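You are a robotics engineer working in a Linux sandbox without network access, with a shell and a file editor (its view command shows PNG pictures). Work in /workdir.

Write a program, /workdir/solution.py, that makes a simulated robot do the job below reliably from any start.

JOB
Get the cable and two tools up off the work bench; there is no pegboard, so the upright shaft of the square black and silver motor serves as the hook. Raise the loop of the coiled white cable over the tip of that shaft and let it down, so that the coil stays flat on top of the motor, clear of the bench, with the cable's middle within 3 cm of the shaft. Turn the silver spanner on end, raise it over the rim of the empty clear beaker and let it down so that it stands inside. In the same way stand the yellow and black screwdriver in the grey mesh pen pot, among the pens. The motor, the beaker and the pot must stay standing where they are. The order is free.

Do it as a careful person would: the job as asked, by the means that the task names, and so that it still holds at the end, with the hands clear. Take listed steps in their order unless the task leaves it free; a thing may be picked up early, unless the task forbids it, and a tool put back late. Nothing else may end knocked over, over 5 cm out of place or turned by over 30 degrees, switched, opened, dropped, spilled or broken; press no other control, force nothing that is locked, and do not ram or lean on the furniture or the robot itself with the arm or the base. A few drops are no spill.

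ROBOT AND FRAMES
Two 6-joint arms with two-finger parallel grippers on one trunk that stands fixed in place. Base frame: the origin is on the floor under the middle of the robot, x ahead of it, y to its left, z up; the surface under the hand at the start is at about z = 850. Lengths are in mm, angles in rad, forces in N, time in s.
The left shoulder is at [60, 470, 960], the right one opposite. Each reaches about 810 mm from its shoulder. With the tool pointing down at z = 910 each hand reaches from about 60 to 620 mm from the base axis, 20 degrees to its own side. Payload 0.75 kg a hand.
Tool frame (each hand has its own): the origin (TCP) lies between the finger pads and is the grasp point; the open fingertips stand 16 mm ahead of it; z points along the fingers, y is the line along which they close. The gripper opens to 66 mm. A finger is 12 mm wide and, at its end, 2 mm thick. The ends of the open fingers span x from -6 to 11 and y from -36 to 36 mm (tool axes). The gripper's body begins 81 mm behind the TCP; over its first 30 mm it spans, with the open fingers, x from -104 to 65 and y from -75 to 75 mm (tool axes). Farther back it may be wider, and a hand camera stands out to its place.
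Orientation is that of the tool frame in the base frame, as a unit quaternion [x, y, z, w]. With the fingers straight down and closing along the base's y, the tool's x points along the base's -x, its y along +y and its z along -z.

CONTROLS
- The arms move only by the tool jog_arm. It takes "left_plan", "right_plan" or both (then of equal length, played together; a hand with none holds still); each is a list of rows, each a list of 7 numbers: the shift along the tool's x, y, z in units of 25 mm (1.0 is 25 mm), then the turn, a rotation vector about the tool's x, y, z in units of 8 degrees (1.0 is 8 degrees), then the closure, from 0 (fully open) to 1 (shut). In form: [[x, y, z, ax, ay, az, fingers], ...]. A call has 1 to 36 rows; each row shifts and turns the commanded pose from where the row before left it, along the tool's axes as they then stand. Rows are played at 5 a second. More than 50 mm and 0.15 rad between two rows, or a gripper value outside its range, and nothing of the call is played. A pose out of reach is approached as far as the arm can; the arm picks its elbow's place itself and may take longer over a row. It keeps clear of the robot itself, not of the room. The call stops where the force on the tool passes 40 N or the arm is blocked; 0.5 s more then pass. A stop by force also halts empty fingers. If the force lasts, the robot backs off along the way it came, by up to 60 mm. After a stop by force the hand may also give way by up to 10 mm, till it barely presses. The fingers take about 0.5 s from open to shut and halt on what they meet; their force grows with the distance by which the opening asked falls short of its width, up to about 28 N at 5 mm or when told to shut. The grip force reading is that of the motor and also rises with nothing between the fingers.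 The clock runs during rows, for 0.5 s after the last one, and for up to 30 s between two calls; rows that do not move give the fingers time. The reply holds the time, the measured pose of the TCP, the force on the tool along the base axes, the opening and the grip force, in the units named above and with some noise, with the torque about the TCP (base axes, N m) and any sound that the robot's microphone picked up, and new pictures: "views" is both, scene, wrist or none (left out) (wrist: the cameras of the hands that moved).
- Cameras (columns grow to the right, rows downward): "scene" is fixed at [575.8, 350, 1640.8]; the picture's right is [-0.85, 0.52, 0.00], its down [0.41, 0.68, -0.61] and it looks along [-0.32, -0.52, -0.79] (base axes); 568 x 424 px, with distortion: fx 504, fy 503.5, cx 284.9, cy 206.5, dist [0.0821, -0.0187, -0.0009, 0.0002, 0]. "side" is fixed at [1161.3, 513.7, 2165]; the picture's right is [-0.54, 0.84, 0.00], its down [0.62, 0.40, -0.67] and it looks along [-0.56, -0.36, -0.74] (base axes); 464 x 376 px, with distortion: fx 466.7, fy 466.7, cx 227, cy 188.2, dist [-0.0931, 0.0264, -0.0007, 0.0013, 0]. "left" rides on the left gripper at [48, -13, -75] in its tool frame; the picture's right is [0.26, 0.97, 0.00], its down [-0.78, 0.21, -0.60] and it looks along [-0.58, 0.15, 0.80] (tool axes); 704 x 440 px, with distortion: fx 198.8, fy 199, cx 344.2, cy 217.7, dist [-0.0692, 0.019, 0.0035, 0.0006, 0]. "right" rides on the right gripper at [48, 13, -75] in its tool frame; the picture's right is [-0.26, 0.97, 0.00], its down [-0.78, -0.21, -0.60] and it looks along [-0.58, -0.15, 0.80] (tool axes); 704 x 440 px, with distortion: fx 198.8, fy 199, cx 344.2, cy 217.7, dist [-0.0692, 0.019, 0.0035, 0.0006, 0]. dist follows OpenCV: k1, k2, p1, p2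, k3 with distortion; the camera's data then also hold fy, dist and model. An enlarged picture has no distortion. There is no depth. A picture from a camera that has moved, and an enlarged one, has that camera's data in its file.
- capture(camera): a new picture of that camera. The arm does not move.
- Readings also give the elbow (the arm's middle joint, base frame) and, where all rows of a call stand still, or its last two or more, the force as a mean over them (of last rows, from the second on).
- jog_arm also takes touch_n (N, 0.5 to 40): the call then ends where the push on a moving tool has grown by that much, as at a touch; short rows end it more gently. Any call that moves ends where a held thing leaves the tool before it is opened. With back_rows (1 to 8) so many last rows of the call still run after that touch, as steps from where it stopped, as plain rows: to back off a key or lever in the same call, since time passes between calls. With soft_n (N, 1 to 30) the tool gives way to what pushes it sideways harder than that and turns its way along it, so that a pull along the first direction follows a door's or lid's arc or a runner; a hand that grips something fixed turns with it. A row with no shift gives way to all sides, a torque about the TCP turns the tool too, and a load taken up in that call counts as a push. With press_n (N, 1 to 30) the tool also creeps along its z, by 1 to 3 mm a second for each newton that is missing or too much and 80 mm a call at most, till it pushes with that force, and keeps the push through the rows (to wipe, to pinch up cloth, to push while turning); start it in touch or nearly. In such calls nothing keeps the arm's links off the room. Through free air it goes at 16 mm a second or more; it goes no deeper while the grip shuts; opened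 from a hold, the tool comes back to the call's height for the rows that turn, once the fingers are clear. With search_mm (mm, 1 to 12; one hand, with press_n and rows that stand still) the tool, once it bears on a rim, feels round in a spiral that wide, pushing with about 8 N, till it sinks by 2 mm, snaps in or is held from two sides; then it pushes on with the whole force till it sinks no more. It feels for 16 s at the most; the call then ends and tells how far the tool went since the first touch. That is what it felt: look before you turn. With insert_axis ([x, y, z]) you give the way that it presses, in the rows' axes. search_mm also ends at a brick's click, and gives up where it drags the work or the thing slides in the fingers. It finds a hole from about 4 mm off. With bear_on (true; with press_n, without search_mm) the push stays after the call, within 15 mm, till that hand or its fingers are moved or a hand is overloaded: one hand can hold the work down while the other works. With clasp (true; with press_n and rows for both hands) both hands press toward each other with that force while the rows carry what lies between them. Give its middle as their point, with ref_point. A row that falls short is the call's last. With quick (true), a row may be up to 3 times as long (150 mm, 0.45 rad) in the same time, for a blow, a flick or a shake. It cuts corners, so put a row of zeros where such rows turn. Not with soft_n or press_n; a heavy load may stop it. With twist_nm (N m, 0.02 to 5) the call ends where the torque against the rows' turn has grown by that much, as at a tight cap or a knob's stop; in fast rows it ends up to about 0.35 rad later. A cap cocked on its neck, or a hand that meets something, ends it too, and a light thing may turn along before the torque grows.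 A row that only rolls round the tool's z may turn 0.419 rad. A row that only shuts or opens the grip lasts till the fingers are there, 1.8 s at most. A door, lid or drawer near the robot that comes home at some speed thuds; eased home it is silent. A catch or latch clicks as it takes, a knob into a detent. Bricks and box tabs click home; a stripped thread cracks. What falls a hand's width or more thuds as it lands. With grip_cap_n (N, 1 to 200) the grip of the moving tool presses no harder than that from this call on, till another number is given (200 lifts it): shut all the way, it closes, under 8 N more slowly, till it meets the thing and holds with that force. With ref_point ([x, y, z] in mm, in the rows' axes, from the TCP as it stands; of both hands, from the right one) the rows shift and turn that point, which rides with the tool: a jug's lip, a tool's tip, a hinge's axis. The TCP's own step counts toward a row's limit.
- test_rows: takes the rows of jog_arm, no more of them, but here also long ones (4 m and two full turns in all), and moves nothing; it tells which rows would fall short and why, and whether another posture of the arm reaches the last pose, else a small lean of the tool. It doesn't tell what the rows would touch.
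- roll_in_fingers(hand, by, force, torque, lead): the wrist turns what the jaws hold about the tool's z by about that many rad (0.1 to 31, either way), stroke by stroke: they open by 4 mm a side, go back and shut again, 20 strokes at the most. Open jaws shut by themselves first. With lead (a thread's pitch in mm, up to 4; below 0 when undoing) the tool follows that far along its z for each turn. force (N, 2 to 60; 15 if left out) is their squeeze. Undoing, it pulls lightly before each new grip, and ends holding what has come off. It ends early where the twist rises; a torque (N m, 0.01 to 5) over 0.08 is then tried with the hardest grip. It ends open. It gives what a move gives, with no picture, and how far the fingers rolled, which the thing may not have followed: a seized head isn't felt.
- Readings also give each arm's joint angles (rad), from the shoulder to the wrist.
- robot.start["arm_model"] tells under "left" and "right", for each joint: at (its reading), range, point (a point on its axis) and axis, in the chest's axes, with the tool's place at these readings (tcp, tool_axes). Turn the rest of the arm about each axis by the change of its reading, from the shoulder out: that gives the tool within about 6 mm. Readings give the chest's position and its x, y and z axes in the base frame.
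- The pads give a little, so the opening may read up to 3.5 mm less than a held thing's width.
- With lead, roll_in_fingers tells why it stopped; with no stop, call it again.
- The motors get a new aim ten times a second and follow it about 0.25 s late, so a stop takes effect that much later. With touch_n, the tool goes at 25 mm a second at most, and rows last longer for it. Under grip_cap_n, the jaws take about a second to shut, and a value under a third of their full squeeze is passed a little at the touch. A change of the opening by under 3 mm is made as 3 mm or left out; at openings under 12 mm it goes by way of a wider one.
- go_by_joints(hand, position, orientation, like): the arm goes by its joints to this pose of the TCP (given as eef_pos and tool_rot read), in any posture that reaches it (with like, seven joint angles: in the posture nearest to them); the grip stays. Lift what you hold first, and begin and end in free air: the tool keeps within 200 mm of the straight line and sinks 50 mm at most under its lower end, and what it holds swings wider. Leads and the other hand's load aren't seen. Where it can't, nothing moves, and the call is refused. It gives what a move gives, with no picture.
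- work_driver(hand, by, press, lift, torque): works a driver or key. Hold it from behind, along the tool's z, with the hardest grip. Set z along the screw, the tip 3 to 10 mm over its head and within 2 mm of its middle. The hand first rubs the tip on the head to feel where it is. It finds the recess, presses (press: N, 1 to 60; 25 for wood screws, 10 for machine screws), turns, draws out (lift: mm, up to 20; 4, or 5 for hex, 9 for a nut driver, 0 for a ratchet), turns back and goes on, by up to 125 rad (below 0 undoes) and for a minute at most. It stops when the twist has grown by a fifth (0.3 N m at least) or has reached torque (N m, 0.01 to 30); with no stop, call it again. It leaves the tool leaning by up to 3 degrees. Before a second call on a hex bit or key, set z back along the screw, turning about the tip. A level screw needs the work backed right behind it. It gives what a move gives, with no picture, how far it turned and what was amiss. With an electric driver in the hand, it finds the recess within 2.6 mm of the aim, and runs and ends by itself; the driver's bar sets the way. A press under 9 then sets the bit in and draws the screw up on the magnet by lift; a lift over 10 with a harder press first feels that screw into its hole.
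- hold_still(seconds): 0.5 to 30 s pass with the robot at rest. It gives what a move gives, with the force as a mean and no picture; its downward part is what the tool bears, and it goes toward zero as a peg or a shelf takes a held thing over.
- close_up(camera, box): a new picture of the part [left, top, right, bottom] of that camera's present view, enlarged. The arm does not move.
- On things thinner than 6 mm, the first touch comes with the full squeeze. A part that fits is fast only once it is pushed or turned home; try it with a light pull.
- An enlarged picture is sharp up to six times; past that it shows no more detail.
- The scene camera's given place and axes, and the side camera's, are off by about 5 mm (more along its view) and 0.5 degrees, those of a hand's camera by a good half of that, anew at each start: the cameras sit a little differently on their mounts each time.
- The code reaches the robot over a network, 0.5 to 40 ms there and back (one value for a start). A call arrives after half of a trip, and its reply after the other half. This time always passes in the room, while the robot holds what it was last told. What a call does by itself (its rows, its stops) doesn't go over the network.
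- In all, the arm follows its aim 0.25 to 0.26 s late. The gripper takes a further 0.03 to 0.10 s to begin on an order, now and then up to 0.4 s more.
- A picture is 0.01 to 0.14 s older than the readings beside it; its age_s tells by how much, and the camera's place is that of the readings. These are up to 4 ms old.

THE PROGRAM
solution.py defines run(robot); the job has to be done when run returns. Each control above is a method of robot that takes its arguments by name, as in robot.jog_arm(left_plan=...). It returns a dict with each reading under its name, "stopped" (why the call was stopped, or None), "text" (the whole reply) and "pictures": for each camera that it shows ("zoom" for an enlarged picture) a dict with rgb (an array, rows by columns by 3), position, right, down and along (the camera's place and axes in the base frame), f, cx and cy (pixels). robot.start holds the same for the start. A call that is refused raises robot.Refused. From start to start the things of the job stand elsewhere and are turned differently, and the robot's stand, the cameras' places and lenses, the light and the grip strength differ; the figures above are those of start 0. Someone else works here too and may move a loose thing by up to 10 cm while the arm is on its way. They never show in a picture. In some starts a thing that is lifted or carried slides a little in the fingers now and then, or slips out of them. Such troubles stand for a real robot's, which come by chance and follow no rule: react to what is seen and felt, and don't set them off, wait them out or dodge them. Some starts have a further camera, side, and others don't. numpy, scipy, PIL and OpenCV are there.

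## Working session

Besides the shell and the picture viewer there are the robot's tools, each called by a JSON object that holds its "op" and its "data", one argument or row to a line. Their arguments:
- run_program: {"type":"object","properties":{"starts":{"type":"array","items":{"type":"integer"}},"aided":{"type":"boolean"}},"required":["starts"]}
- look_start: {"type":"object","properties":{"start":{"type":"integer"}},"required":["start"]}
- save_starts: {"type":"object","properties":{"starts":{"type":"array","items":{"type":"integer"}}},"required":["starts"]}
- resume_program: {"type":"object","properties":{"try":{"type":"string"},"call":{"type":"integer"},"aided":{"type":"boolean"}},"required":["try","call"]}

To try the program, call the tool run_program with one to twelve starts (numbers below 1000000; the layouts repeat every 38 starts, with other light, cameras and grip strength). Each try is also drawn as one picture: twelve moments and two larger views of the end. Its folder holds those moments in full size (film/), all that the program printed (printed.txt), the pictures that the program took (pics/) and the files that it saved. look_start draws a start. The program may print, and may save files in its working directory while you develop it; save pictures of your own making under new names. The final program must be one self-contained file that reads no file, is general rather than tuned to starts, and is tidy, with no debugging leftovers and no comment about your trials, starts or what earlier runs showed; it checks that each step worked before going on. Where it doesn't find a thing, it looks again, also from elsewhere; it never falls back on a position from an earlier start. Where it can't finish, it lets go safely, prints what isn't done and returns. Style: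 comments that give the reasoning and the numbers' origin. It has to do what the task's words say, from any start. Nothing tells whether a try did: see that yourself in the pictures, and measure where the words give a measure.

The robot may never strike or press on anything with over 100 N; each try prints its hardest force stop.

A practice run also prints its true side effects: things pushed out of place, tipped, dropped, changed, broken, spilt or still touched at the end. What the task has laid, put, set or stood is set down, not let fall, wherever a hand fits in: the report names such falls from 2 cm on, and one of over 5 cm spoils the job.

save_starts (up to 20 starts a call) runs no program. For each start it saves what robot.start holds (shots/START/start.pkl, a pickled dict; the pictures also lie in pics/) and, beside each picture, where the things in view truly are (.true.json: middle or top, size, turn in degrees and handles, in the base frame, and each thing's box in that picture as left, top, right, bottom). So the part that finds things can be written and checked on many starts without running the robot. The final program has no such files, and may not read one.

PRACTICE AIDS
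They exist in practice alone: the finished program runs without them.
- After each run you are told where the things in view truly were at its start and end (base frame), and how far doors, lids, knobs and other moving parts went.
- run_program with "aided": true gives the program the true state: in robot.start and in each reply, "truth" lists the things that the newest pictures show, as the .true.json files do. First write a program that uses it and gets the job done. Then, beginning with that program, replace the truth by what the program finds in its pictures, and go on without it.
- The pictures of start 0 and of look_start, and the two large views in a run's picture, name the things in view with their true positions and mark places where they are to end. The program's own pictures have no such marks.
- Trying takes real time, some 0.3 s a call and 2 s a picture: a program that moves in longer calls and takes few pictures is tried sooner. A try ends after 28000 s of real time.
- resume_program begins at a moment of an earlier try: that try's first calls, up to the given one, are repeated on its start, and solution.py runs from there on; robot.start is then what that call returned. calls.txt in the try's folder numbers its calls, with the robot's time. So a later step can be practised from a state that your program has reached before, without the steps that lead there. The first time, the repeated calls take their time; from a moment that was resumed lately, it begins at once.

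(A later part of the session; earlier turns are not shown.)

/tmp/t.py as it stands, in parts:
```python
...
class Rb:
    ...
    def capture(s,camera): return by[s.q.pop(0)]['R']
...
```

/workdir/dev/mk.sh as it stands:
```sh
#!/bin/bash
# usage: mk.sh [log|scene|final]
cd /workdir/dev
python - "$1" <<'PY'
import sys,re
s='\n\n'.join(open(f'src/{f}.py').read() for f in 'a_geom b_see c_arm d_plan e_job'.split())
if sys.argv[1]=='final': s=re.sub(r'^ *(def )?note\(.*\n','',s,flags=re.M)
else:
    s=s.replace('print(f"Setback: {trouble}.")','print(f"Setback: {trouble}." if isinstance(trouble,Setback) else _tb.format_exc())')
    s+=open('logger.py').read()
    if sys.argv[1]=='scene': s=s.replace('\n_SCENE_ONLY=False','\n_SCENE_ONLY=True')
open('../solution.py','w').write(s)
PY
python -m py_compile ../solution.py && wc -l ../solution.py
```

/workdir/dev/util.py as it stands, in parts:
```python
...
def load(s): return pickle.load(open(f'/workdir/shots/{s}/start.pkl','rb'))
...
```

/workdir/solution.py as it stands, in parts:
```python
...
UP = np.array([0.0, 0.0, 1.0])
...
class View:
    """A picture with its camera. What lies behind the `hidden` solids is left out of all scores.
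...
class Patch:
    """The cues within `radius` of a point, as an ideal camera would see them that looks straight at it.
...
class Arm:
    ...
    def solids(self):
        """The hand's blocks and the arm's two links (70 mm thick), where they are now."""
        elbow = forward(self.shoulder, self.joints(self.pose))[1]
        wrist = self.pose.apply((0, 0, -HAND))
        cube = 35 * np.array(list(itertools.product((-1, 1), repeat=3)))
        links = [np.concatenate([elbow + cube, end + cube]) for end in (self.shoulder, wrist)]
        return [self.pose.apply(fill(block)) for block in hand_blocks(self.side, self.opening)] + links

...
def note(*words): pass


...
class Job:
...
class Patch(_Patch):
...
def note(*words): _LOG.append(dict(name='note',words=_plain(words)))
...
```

```bash
cd /workdir/dev; cat src/b_see.py
```

```text
# ----------------------------------------------------------------------------------------------------------------------
# Seeing
# ----------------------------------------------------------------------------------------------------------------------

# The cues that a picture is turned into, each running from -1 or 0 to 1:
#   EDGE, EDGE_ACROSS  strength and direction of an edge, as the cosine and sine of twice its angle
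#   LIGHT              lighter or darker than the bench
#   SHINE, SHADE       a thin light or dark line: polished steel, the rim of the mesh pot, the rim of the glass
#   YELLOW, CAP        the colour of the screwdriver's handle, and of a pen's red or blue cap
#   BUSY, STARK        an edge that runs any way, and a spot much lighter or darker than the 10 cm round it. The bare
#                      bench has neither, so they tell a thing that lies on it from a likeness among the instruments.
#   NEW                differs from an earlier picture of the same view
CUES = EDGE, EDGE_ACROSS, LIGHT, SHINE, SHADE, YELLOW, CAP, BUSY, STARK, NEW = range(10)
OFF_PICTURE = -1e5  # stands for the pixel of a point that a camera cannot see


def silhouette(project, shape, solids):
    """A mask of the pixels that these convex solids cover."""
    mask = np.zeros(shape, np.uint8)
    for points in solids:
        pixels = project(points)
        pixels = pixels[pixels[:, 0] > OFF_PICTURE]
        if len(pixels) > 2:
            cv2.fillConvexPoly(mask, cv2.convexHull(pixels.round().astype(np.int32)), 1)
    return mask


def disc(radius):
    return cv2.getStructuringElement(cv2.MORPH_ELLIPSE, (2 * round(radius) + 1,) * 2)


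def blur(image, sigma):
    return cv2.GaussianBlur(image, (0, 0), sigma)


def broad(image, window, low, high):
    """The median over a wide window. OpenCV takes only bytes for that, so values count from `low` to `high`."""
    step = np.float32((high - low) / 255)
    return low + step * cv2.medianBlur(np.clip((image - low) / step + 0.5, 0, 255).astype(np.uint8), window)


class View:
    """A picture with its camera. What lies behind the `hidden` solids is left out of all scores.

    The `erased` solids are painted over with the colour round them, as if they had been taken away.
    """

    def __init__(self, picture, hidden=(), erased=()):
        self.rgb = picture["rgb"]
        self.place = np.array(picture["position"], float)
        self.axes = np.array([picture[key] for key in ("right", "down", "along")], float)
        self.focal = np.array([picture["f"], picture.get("fy", picture["f"])])
        self.centre = np.array([picture["cx"], picture["cy"]])
        self.dist = picture.get("dist", np.zeros(5))
        self.size = np.array(self.rgb.shape[1::-1])
        self.clear = 1 - silhouette(self.project, self.rgb.shape[:2], hidden)
        if len(erased):
            gone = silhouette(self.project, self.rgb.shape[:2], erased)[..., None]
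            self.rgb = np.where(gone, cv2.medianBlur(self.rgb, 121), self.rgb)  # a window wider than a tool is thick

    def project(self, points):
        """Pixels of points, by OpenCV's lens model."""
        seen = (np.asarray(points, float) - self.place) @ self.axes.T
        x, y = np.moveaxis(seen[..., :2] / np.maximum(seen[..., 2:], 1e-3), -1, 0)
        k1, k2, p1, p2, k3 = self.dist
        r2 = x * x + y * y
        gain = 1 + r2 * (k1 + r2 * (k2 + r2 * k3))
        bent = np.stack([x * gain + 2 * p1 * x * y + p2 * (r2 + 2 * x * x),
                         y * gain + 2 * p2 * x * y + p1 * (r2 + 2 * y * y)], -1)
        # Beyond about 1.5 times the corner's radius the polynomial may fold back into the picture.
        limit = 2.2 * ((np.maximum(self.centre, self.size - self.centre) / self.focal) ** 2).sum()
        return np.where((r2 < limit)[..., None], self.centre + self.focal * bent, OFF_PICTURE)


def cues(log, earlier, clear, grain):
    """The cue maps of a picture with `grain` mm to a pixel.

    Colours come as logarithms and are taken relative to the bench, which fills most of the picture, so that neither
    brightness nor colour cast matters. Each cue starts above the cameras' grain (about 0.02) and saturates at a
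    moderate contrast, so that the faint outline of the glass counts nearly as much as a bold one. With an `earlier`
    picture only edges that have changed count, which takes the background out.
    """
    usual = (log[clear] if clear.any() else log[0])[::7]
    bright = edged = blur(log.mean(2), 0.7)
    new = np.zeros_like(bright)
    if earlier is not None:
        change = blur(log - earlier, 0.8)
        change -= broad(change, 61, -0.64, 0.64)  # broad changes are shadows or exposure
        edged = change.mean(2)
        new = np.clip((np.sqrt((change ** 2).mean(2)) - 0.03) / 0.15, 0, 1)
    gx, gy = (cv2.Sobel(edged, cv2.CV_32F, *order, scale=1 / 8) for order in ((1, 0), (0, 1)))
    xx, yy, xy = (blur(product, 0.9) for product in (gx * gx, gy * gy, gx * gy))
    energy = xx + yy + 0.02 ** 2
    light = np.tanh((bright - np.median(usual.mean(1))) / 0.5)
    shine, shade = (np.tanh(cv2.morphologyEx(bright, hat, disc(4 / grain)) / 0.1)  # lines up to 8 mm wide
                    for hat in (cv2.MORPH_TOPHAT, cv2.MORPH_BLACKHAT))
    r, g, b = np.moveaxis(blur(log, 1.0) - np.median(usual - usual.mean(1, keepdims=True), 0), -1, 0)
    yellow = np.clip((g - b - np.abs(r - g - 0.1) - 0.1) / 0.25, 0, 1)  # red and green alike, blue well below
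    cap = np.clip((np.maximum(r - np.maximum(g, b), b - r) - 0.15) / 0.25, 0, 1)
    busy = (xx + yy) / (xx + yy + 0.03 ** 2)
    stark = np.tanh((bright - broad(bright, 2 * int(50 / grain) + 1, 2.4, 5.6)) / 0.4) ** 2
    return (xx - yy) / energy, 2 * xy / energy, light, shine, shade, yellow, cap, busy, stark, new


class Patch:
    """The cues within `radius` of a point, as an ideal camera would see them that looks straight at it.

    A pixel covers 1 to 1.8 mm there whatever the camera, so the same models and filters serve for all of them.
    """

    def __init__(self, view, centre, radius, earlier=None):
        self.place = view.place
        along = unit(centre - view.place)
        right = unit(np.cross(view.axes[1], along))
        self.axes = np.array([right, np.cross(along, right), along])
        distance = np.linalg.norm(centre - view.place)
        grain = np.clip(distance / view.focal[0], 1.0, 1.8)
        self.focal, self.half = distance / grain, int(radius / grain)
        steps = np.arange(-self.half, self.half + 1) / self.focal
        rays = along + steps[None, :, None] * right + steps[:, None, None] * self.axes[1]

        def resample(source):
            pixels = source.project(source.place + rays).astype(np.float32)
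            shrink = source.focal[0] / self.focal
            rgb = blur(source.rgb, 0.4 * shrink) if shrink > 1.3 else source.rgb  # against aliasing
            rgb = cv2.remap(rgb, pixels, None, cv2.INTER_LINEAR, borderMode=cv2.BORDER_REPLICATE)
            clear = cv2.erode(cv2.remap(source.clear, pixels, None, cv2.INTER_NEAREST), np.ones((5, 5), np.uint8))
            return np.log(rgb + np.float32(12)), clear > 0  # the 12 keeps the grain of black parts small

        log, clear = resample(view)
        earlier, was_clear = resample(earlier) if earlier else (None, True)
        clear &= was_clear
        clear[[0, -1]] = clear[:, [0, -1]] = False
        self.clear = clear.astype(np.float32)
        # The maps are stacked one under the other, so that a single look-up reads all cues of a model.
        self.cues = np.concatenate([cue * clear for cue in cues(log, earlier, clear, grain)]).astype(np.float32)

    def project(self, points):
        seen = (points - self.place) @ self.axes.T
        return (self.half + self.focal * seen[..., :2] / np.maximum(seen[..., 2:], 1)).astype(np.float32)

    def share(self, points):
        """The share of the points that is in the picture and not hidden by an arm."""
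        return float(cv2.remap(self.clear, self.project(points)[None], None, cv2.INTER_NEAREST).mean())

    def score(self, model, R, places):
        """How well the model, turned by R, matches at each of these nearby places: 1 at best, about 0 on bare bench."""
        points, tangents = model.points @ R.T, model.tangents @ R.T
        rays = points + places.mean(0) - self.place
        # Offsets are taken square to the line of sight, which is where the outline of a round part lies.
        across = unit(np.cross(tangents, rays) + 1e-9)
        points = points + model.offsets[:, None] * across + model.lifts[:, None] * np.cross(tangents, across)
        points, rays, tangents = points @ self.axes.T, rays @ self.axes.T, tangents @ self.axes.T
        # An edge counts as far as it runs the way that the model's line does in the picture.
        run = tangents[:, :2] * rays[:, 2:] - rays[:, :2] * tangents[:, 2:]
        double = 2 * np.arctan2(run[:, 1], run[:, 0])
        weights = model.weights * np.select([model.cues == EDGE, model.cues == EDGE_ACROSS],
                                            [-np.cos(double), -np.sin(double)], 1)
        origins, points = ((places - self.place) @ self.axes.T).astype(np.float32), points.astype(np.float32)
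        scale = np.float32(self.focal) / np.maximum(origins[:, 2:] + points[:, 2], 1)
        u = (origins[:, :1] + points[:, 0]) * scale + self.half
        v = np.clip((origins[:, 1:2] + points[:, 1]) * scale + self.half, 0, 2 * self.half)
        v += (model.cues * (2 * self.half + 1)).astype(np.float32)
        return cv2.remap(self.cues, u, v, cv2.INTER_LINEAR) @ weights.astype(np.float32)


# Models are drawn with lines of spots. A spot is a point, the line's direction there, and the radius of the round part
# that has the line for its axis (0 for a flat part).

def segment(a, b, count, thick=0):
    points = np.linspace(a, b, count)
    return [(point, unit(points[-1] - points[0]), thick) for point in points]


def axis(low, high, count, thick=0, y=0, z=0):
    return segment((low, y, z), (high, y, z), count, thick)


def circle(centre, radius, count, span=(0, 360)):
    angles = np.radians(span[0] + (np.arange(count) + 0.5) / count * (span[1] - span[0]))
    return [(centre + radius * level(a), level(a + np.pi / 2), 0) for a in angles]


def square(half, z, count):
    """The sides of a square, without its corners, which are chamfered on the motor."""
    corners = [half * 2 ** 0.5 * level(a) + z * UP for a in np.radians([45, 135, 225, 315, 45])]
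    return [spot for a, b in zip(corners, corners[1:]) for spot in segment(a + (b - a) / 6, b + (a - b) / 6, count)]


def pens(low, high, count):
    return [spot for a, b, _ in pen_rods() for spot in segment(a + low * (b - a), a + high * (b - a), count)]


class Model:
    """What a thing looks like. It repeats after a turn of `period` degrees (0: it is round).

    Each part is a line of spots followed by marks (cue, offset, weight): that cue is expected `offset` mm to either
    side of the line, or, with a weight below zero, speaks against the thing. The lines follow the measured shape. A
    mark weighs more the better it tells the thing from its surroundings; the weights are scaled to a best score of 1.
    """

    def __init__(self, period, *parts):
        rows = []
        for spots, *marks in parts:
            for cue, offset, weight in marks:
                sides = {-offset, offset}
                channels = (EDGE, EDGE_ACROSS) if cue == EDGE else (cue,)
                rows += [(*point, *tangent, side, max(thick ** 2 - side ** 2, 0) ** 0.5, channel,
                          weight / len(spots) / len(sides))
                         for (point, tangent, thick), side, channel in itertools.product(spots, sides, channels)]
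        table = np.array(rows)
        self.points, self.tangents = table[:, :3], table[:, 3:6]
        self.offsets, self.lifts, self.cues = table[:, 6], table[:, 7], table[:, 8].astype(int)
        counted = (self.cues != EDGE_ACROSS) & (table[:, 9] > 0)
        self.weights = table[:, 9] / table[counted, 9].sum()
        self.outline = self.points[counted]
        self.reach = np.hypot(*self.outline[:, :2].T).max()
        self.period = np.radians(period)


def handle(x):
    """The screwdriver's handle, ending at x: yellow at both ends, black between them, no yellow round it."""
    return [(axis(x - 93, x - 87, 2, 14), (YELLOW, 6, 2), (YELLOW, 24, -2)),
            (axis(x - 74, x - 28, 3, 15), (YELLOW, 0, -2.5)),
            (axis(x - 16, x, 2, 13), (YELLOW, 7, 3), (YELLOW, 21, -2)),
            (axis(x - 112, x + 16, 2), (YELLOW, 0, -1.5))]


COIL = circle((0, 0, 0), RING_R, 14, (-70, 250))  # the gap is where a black tie is wrapped round it
PLUGS = axis(57, 71, 2, y=12.5) + axis(57, 71, 2, y=-12.5)

# The things as they are on the bench.
MODELS = {
    # A white ring, and two white plugs side by side.
    "cable": Model(
        360,
        (COIL, (EDGE, RING_TUBE, 3), (LIGHT, 0, 4), (LIGHT, 10, -4)),
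        (PLUGS, (EDGE, 6, 1.2), (LIGHT, 0, 1.8), (LIGHT, 12, -1))),
    # A tapering shank, a ring with a dark hole and the two jaws, with bare bench all round. Steel mirrors the room and
    # may come out dark, so its outline counts for more than its lightness.
    "spanner": Model(
        360,
        (segment((-52, 7.5, 0), (60, 5.2, 0), 7) + segment((-52, -7.5, 0), (60, -5.2, 0), 7),
         (EDGE, 0, 2.6), (BUSY, 0, 0.8)),
        (axis(-52, 60, 6), (LIGHT, 2, 1.4), (YELLOW, 0, -2), (SHINE, 13, -1.5), (STARK, 14, -3), (BUSY, 22, -2.6)),
        (axis(-115, -97, 2) + axis(97, 115, 2), (EDGE, 5, -1.3), (BUSY, 5, -1.1)),
        (circle((75.5, 0, 1), 8.5, 8, (-140, 140)), (EDGE, 0, 1.8)),
        (circle((75.5, 0, 1), 2, 2), (SHADE, 0, 0.7), (LIGHT, 0, -0.8)),
        (circle((-72, 0, 0), 12.5, 3, (50, 145)) + circle((-72, 0, 0), 12.5, 3, (-145, -50)),
         (SHINE, 0, 1.9), (BUSY, 0, 0.9)),
        (circle((-72, 0, 0), 24, 6, (55, 305)), (BUSY, 0, -0.6), (STARK, 0, -0.9))),
    # After a slip the spanner can come to rest on its narrow side. It then shows as a thin bright line.
    "spanner on edge": Model(
        360,
        (segment((-48, 0, 16), (58, 0, 13), 9),
         (SHINE, 0, 3), (LIGHT, 0, 3), (LIGHT, 7, -2.5), (EDGE, 2, 2), (YELLOW, 0, -2)),
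        (axis(-76, -64, 2, z=22) + axis(71, 79, 2, z=17), (SHINE, 1, 1.5), (LIGHT, 0, 0.5), (EDGE, 4, 1)),
        (axis(-110, -93, 3, z=14) + axis(93, 110, 3, z=14), (EDGE, 2, -1), (SHINE, 0, -1))),
    # The handle, and a thin blade with bare bench to either side.
    "screwdriver": Model(
        360,
        *handle(0),
        (axis(-75, -30, 4, 15), (LIGHT, 6, -0.8)),
        (axis(-85, -35, 4), (EDGE, 16.5, 0.4)),
        (axis(14, 82, 7), (EDGE, 2, 1.6), (BUSY, 1, 1.5), (SHINE, 0, 0.8), (STARK, 12, -2.5))),
    # A silver square on a black body, and the shaft.
    "motor": Model(
        90,
        (square(27, MOTOR_H - 1, 3), (EDGE, 0, 4)),
        (square(21, MOTOR_H, 2), (LIGHT, 0, 3)),
        (square(34, MOTOR_H - 4, 2), (LIGHT, 0, -2)),
        (square(27, 3, 2), (EDGE, 0, 1.5)),
        (square(24, 35, 2), (LIGHT, 0, -1)),
        (segment((0, 0, MOTOR_H + 5), (0, 0, SHAFT_H - 4), 2), (EDGE, 3.5, 1.3), (SHADE, 3, 0.7))),
    # Glass shows only as a thin dark rim, and faintly at its foot and sides. The bench shows through it and round it.
    "beaker": Model(
        0,
        (circle((0, 0, 95), 34, 24), (EDGE, 0, 1.5), (BUSY, 0, 0.7), (SHADE, 0, 4.8),
         (SHADE, 4, -3), (SHINE, 0, -1.3), (STARK, 9, -3), (CAP, 0, -2)),
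        (circle((0, 0, 2), 32, 12), (EDGE, 0, 0.7)),
        (circle((0, 0, 2), 44, 12), (STARK, 0, -2.5)),
        (segment((0, 0, 15), (0, 0, 80), 5), (EDGE, 32.5, 2.5), (BUSY, 42, -1.1), (STARK, 12, -1.4))),
    # A bright rim, the foot, and three capped pens, whose bearing tells where the gaps between them are.
    "pot": Model(
        120,
        (circle((0, 0, 97), 39, 20), (EDGE, 0, 3), (SHINE, 0, 4), (SHINE, 4.5, -1.5)),
        (circle((0, 0, 3), 39, 12), (EDGE, 0, 2.5)),
        (pens(0.8, 0.95, 2), (CAP, 0, 3), (CAP, 10, -2), (EDGE, 4, 1.5), (LIGHT, 0, -1.5)),
        (pens(0.25, 0.65, 3), (EDGE, 3, 1.5), (LIGHT, 0, 1))),
}

# The things in the hand. The white cable may hang before a light instrument, and steel on end mirrors the room and may
# be as dark as the bench, so these models rest on what is NEW. The blank stretch beyond a tool's end fixes its tip.
RAISED = {
    "cable": Model(
        360,
        (COIL, (EDGE, RING_TUBE, 3), (LIGHT, 0, 4), (LIGHT, 10, -2), (NEW, 0, 2), (NEW, 11, -2)),
        (PLUGS, (EDGE, 6, 1.2), (LIGHT, 0, 1.8), (LIGHT, 12, -0.5), (NEW, 0, 1), (NEW, 12, -1))),
    "spanner": Model(
        360,
        (segment((-52, 7, 0), (60, 5.2, 0), 7) + segment((-52, -7, 0), (60, -5.2, 0), 7), (EDGE, 1, 3)),
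        (axis(-52, 60, 10), (NEW, 0, 4), (NEW, 13, -3)),
        (circle((75.5, 0, 1), 8.5, 8), (NEW, 0, 1.5)),
        (circle((-72, 0, 0), 11.5, 3, (50, 145)) + circle((-72, 0, 0), 11.5, 3, (-145, -50)), (NEW, 0, 1.5)),
        (axis(-114, -98, 3) + axis(98, 114, 3), (NEW, 0, -2), (NEW, 8, -2))),
    "screwdriver": Model(
        360,
        *handle(-6),
        (axis(22, 96, 8), (EDGE, 2, 2.5), (NEW, 0, 2.5), (NEW, 8, -2), (YELLOW, 0, -2)),
        (axis(95, 100, 2), (NEW, 0, 1)),
        (axis(106, 116, 3), (NEW, 0, -1))),
}

# The tools as they stand in their pots, x downward: mainly the part that shows above the rim.
STOOD = {
    "spanner": Model(
        360,
        (axis(-55, -25, 5), (NEW, 0, 4), (NEW, 15, -3), (EDGE, 5, 2)),
        (axis(-80, -62, 4), (NEW, 5, 4), (NEW, 22, -3)),
        (axis(-15, 60, 6), (NEW, 0, 2), (EDGE, 5, 1)),
        (axis(-114, -98, 3), (NEW, 0, -2))),
    "screwdriver": Model(
        360,
        (axis(-95, -87, 2, 14), (YELLOW, 7, 3), (YELLOW, 26, -2)),
        (axis(-16, 0, 2, 13), (YELLOW, 6, 2)),
        (axis(-78, -24, 5), (NEW, 8, 2), (NEW, 25, -1.5), (EDGE, 16, 1))),
}


def share(patch, model, pose):
    return patch.share(pose.apply(model.outline))


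def grid(spans, steps):
    """All points of a regular grid from -span to +span along each axis."""
    axes = [np.arange(-int(span / step), int(span / step) + 1) * step for span, step in zip(spans, steps)]
    return np.stack(np.meshgrid(*axes, indexing="ij"), -1).reshape(-1, len(axes))


def fit(patches, model, pose, shift, twist, step=3.0, doubt=0.02):
    """The best score, summed over the patches, within +-shift and +-twist of `pose`, and the pose that has it.

    The first grid is about as fine as a cue is wide; two more halve the step. A pose at the window's border loses
    `doubt`, so that what the pictures leave open stays near the guess.
    """
    spans = np.array([*shift, *twist], float)
    steps = step * np.array([1, 1, 1, *[1 / model.reach] * 3])
    best, window = np.zeros(6), spans
    for _ in range(3):
        moves, turns = best[:3] + grid(window[:3], steps[:3]), best[3:] + grid(window[3:], steps[3:])
        scores = np.array([sum(patch.score(model, R, pose.p + moves) for patch in patches)
                           for R in turn(turns) @ pose.R])
        away = ((moves / (spans[:3] + 1e-9)) ** 2).sum(1) + ((turns / (spans[3:] + 1e-9)) ** 2).sum(1)[:, None]
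        k, n = np.unravel_index(np.argmax(scores - doubt * away), scores.shape)
        best = np.concatenate([moves[n], turns[k]])
        window, steps = 1.01 * steps * (spans > 0), steps / 2
    return float(scores[k, n]), Pose(pose.p + best[:3], turn(best[3:]) @ pose.R)


def search(patch, model, centre, spans, count=8):
    """The best (score, pose) pairs of a thing that is level and turned any way within +-spans of `centre`.

    The area is cut into tiles of up to +-72 mm, across which the line of sight hardly changes. In each the three best
    separate peaks of a coarse grid (4 mm; 6 mm at the model's far end) are kept, and the best of all are refined.
    """
    found = []
    step = 6.0 / model.reach
    yaws = np.linspace(0, model.period, int(model.period / step) + 1, endpoint=False)
    tiles = np.ceil(np.array(spans) / 72).astype(int)
    half = np.array(spans) / tiles
    for i, j in np.ndindex(*tiles):
        places = centre + (*((2 * np.array([i, j]) + 1 - tiles) * half), 0) + grid((*(half + 2), 0), (4, 4, 1))
        if patch.share(places[::37]) == 0:
            continue
        scores = np.array([patch.score(model, rot_z(yaw), places) for yaw in yaws])
        best, turned = scores.max(0), scores.argmax(0)
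        for _ in range(3):
            n = best.argmax()
            found.append((best[n], Pose(places[n], rot_z(yaws[turned[n]]))))
            best[np.linalg.norm(places - places[n], axis=1) < 12] = -1
    found.sort(key=lambda item: -item[0])
    twist = (0, 0, step if model.period else 0)
    refined = [fit([patch], model, pose, (4, 4, 0), twist, 2.0, 0) for _, pose in found[:count]]
    return sorted(refined, key=lambda item: -item[0])


def find_hand(patches, tcp, solids, height):
    """The score of the hand's silhouette among what is NEW, and how far the hand is from where it is read.

    Six degrees of error over the hand's length and the cameras' own errors come to about 30 mm; 48 mm are searched.
    One camera cannot tell height from distance, so then `height`, the span searched upward and downward, is 0.
    """
    moves = grid((48, 48, height), (2, 2, 4))
    scores = -0.05 * ((moves / (48, 48, 20)) ** 2).sum(1)
    for patch in patches:
        # The fingers and their rail should be NEW, and a 9 pixel fringe round them should not.
        hand, whole = (silhouette(patch.project, patch.clear.shape, part) for part in (solids[:5], solids))
        fringe = cv2.dilate(hand, disc(9)) > whole
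        template = (hand / max(hand.sum(), 1) - fringe / max(fringe.sum(), 1)).astype(np.float32)
        new = np.split(patch.cues, len(CUES))[NEW] - patch.clear / 2
        margin = 80  # pixels, enough for the longest of the moves
        match = cv2.matchTemplate(np.pad(new, margin), template, cv2.TM_CCORR)
        shifts = margin + patch.project(tcp + moves)[None] - patch.project(tcp)
        scores += cv2.remap(match, shifts, None, cv2.INTER_LINEAR)[0]
    return scores.max() / len(patches), moves[scores.argmax()]


def find_held(patches, name, tool, held, resting):
    """The score and pose of a tool in the hand at `tool`, where it was last known to sit at `held`.

    Between two flat pads a tool can pivot far and slide along itself, but hardly anything else, so only those are
    searched widely. Pivoting costs score, and more so once the tool is `resting` and half hidden in its pot.
    """
    model = (STOOD if resting and name == "screwdriver" else RAISED)[name]
    doubt = 0.8 if resting else 0.2
    height = 6 * (len(patches) > 1 and not resting)
    found = []
    moves = grid((20, 8, 8), (5, 4, 4))  # along the tool, then along the base's x and y
    away = 0.02 * ((moves / (20, 8, 8)) ** 2).sum(1)
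    for droop, swing in itertools.product(np.radians(np.arange(-72, 73, 4)), np.radians([-6, -3, 0, 3, 6])):
        slipped = pivoted(name, held, droop, swing)
        if long_end(name, held) * slipped.R[2, 0] > -0.6:  # any farther back, the long end would be in the hand's body
            pose = tool @ slipped
            places = pose.p + np.outer(moves[:, 0], pose.R[:, 0]) + moves[:, [1, 2, 0]] * (1, 1, 0)
            scores = sum(patch.score(model, pose.R, places) for patch in patches) - away - doubt * abs(droop)
            found.append((scores.max(), Pose(places[scores.argmax()], pose.R)))
    return fit(patches, model, max(found, key=lambda item: item[0])[1], (5, 5, height), (0.06, 0.06, 0.06))


def find_stood(patch, name, floor):
    """The best score of a tool that stands in the beaker or pot whose inner floor has its middle at `floor`.

    Only poses count that are inside the wall (radius 36 mm, and 5 mm for error) both at the tip and at the rim.
    """
    found = []
    depth = RIM_H - FLOOR
    feet = grid((36, 36, 0), (4, 4, 1))
    for heading, lean in np.radians(list(itertools.product(range(0, 360, 10), range(5, 46, 5)))):
        R = rot_z(heading) @ rot_y(lean + np.pi / 2)
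        lifted = max(depth - 72 / np.tan(lean), 0)  # leaning farther than the width allows, its tip is up the wall
        at_rim = feet + (depth - lifted) * np.tan(lean) * level(heading)
        inside = np.maximum(np.linalg.norm(feet, axis=1), np.linalg.norm(at_rim, axis=1)) < 41
        places = floor + feet[inside] + lifted * UP - LENGTH[name] / 2 * R[:, 0]
        scores = patch.score(STOOD[name], R, places)
        found.append((scores.max(), Pose(places[scores.argmax()], R)))
    return fit([patch], STOOD[name], max(found, key=lambda item: item[0])[1], (4, 4, 4), (0.06, 0.06, 0))[0]
```

```bash
cd /workdir/dev; ./mk.sh scene; cat >> ../solution.py <<'E'

ORDER=("cable",)
_sight=Job.sight
def _sight2(self,load,resting):
    ok=_sight(self,load,resting)
    p=self.robot.capture(camera=load.arm.side)["pictures"][load.arm.side]
    v=View({**p,"position":p["position"]+load.arm.offset},load.arm.solids()[:4])
    note("wrist","cable",ok,resting,Patch(v,self.things["motor"].p+70*UP,150),self.things["motor"],load.pose,load.arm.pose,load.ray,load.arm.offset,load.arm.side,load.arm.opening)
    return ok
Job.sight=_sight2
E
cat sv2.py; cat mod.py; cat util.py | head -40
```

```text
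1750 ../solution.py
from cases import *
# usage: sv2.py run kind name [max]  -> montage of raw patches with seen (green) and true (red) positions
run,kind,name=sys.argv[1:4]; sel=eval(sys.argv[4]) if len(sys.argv)>4 else range(12)
ims=[];lab=[]
C=[c for c in notes(run,kind) if c['w'][1]==name]
for i in sel:
    if i>=len(C): break
    c=C[i]; w=c['w']
    for d in (w[8] if kind=='sight' else w[5]):
        P=Pa_(d); v=V_(d['view'])
        steps=np.arange(-P.half,P.half+1)/P.focal; rays=P.axes[2]+steps[None,:,None]*P.axes[0]+steps[:,None,None]*P.axes[1]
        px=v.project(v.place+rays).astype(np.float32); im=cv2.remap(v.rgb,px,None,cv2.INTER_AREA); im=np.clip(im*1.3,0,255).astype(np.uint8)
        im[P.clear==0]=im[P.clear==0]//2+np.array([0,0,50],np.uint8)
        im=cv2.resize(im,None,fx=2,fy=2,interpolation=cv2.INTER_CUBIC)
        if kind=='sight':
            pose=P_(w[6]); 
            for u,vv in P.project(pose.apply(RAISED[name].outline))*2: cv2.circle(im,(int(u+1),int(vv+1)),1,(0,255,0),-1)
        else:
            pose=P_(w[7]).shifted(w[3])
        u,vv=(P.project(pose.p)*2).astype(int); h=190; n=im.shape[0]; u=np.clip(u,h,n-h); vv=np.clip(vv,h,n-h)
        ims.append(im[vv-h:vv+h,u-h:u+h]); lab.append('%d s%.2f'%(c['n'],w[2]))
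montage(ims,4,'../tmp/a.png',lab)
import types,sys,os
def build(*parts):
    m=types.ModuleType('m'); sys.modules['m']=m
    src=''.join(open(f'/workdir/dev/src/{f}.py').read()+'\n\n' for f in parts)
    open('/workdir/tmp/_m%d.py'%os.getpid(),'w').write(src); exec(compile(src,'/workdir/tmp/_m%d.py'%os.getpid(),'exec'),m.__dict__); return m
NAMES={'coiled cable':'cable','servo motor':'motor','spanner':'spanner','cross screwdriver':'screwdriver','lab beaker':'beaker','pen pot':'pot'}
import pickle, json, numpy as np, cv2, glob, os
def load(s): return pickle.load(open(f'/workdir/shots/{s}/start.pkl','rb'))
def truth(s):
    T={}
    for f in sorted(glob.glob(f'/workdir/shots/{s}/pics/*.true.json')):
        for t in json.load(open(f))['things']:
            n=t['name']
            if 'top' in t: n+=' top'
            if n=='ballpoint pen':
                T.setdefault('pens',{})[tuple(t['centre'])]=t
            else: T[n]=t
    return T
def montage(ims,cols,path=None,labels=None):
    h=max(i.shape[0] for i in ims); w=max(i.shape[1] for i in ims)
    rows=(len(ims)+cols-1)//cols
    M=np.zeros((rows*h,cols*w,3),np.uint8)
    for k,i in enumerate(ims):
        if i.ndim==2: i=np.dstack([i]*3)
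        i=np.ascontiguousarray(i).copy()
        if labels is not None: cv2.putText(i,str(labels[k]),(3,14),cv2.FONT_HERSHEY_SIMPLEX,0.5,(0,255,0),1)
        M[k//cols*h:k//cols*h+i.shape[0],k%cols*w:k%cols*w+i.shape[1]]=i
    if path: cv2.imwrite(path,M[:,:,::-1])
    return M
from scipy.spatial.transform import Rotation as Rot
def proj(c,P):
    d=np.asarray(P,float)-c['position']; z=d@c['along']; x=d@c['right']/z; y=d@c['down']/z
    if 'dist' in c:
        k1,k2,p1,p2,k3=c['dist']; r2=x*x+y*y; g=1+k1*r2+k2*r2*r2+k3*r2**3
        x,y=x*g+2*p1*x*y+p2*(r2+2*x*x), y*g+p1*(r2+2*y*y)+2*p2*x*y
    return np.stack([c['cx']+c['f']*x,c['cy']+c.get('fy',c['f'])*y],-1)
def corners(t):
    s=np.array(t['size'])/2; R=Rot.from_euler('z',t['yaw'],degrees=True)
    return R.apply([[a*s[0],b*s[1],c*s[2]] for a in (-1,1) for b in (-1,1) for c in (-1,1)])+t['centre']
```

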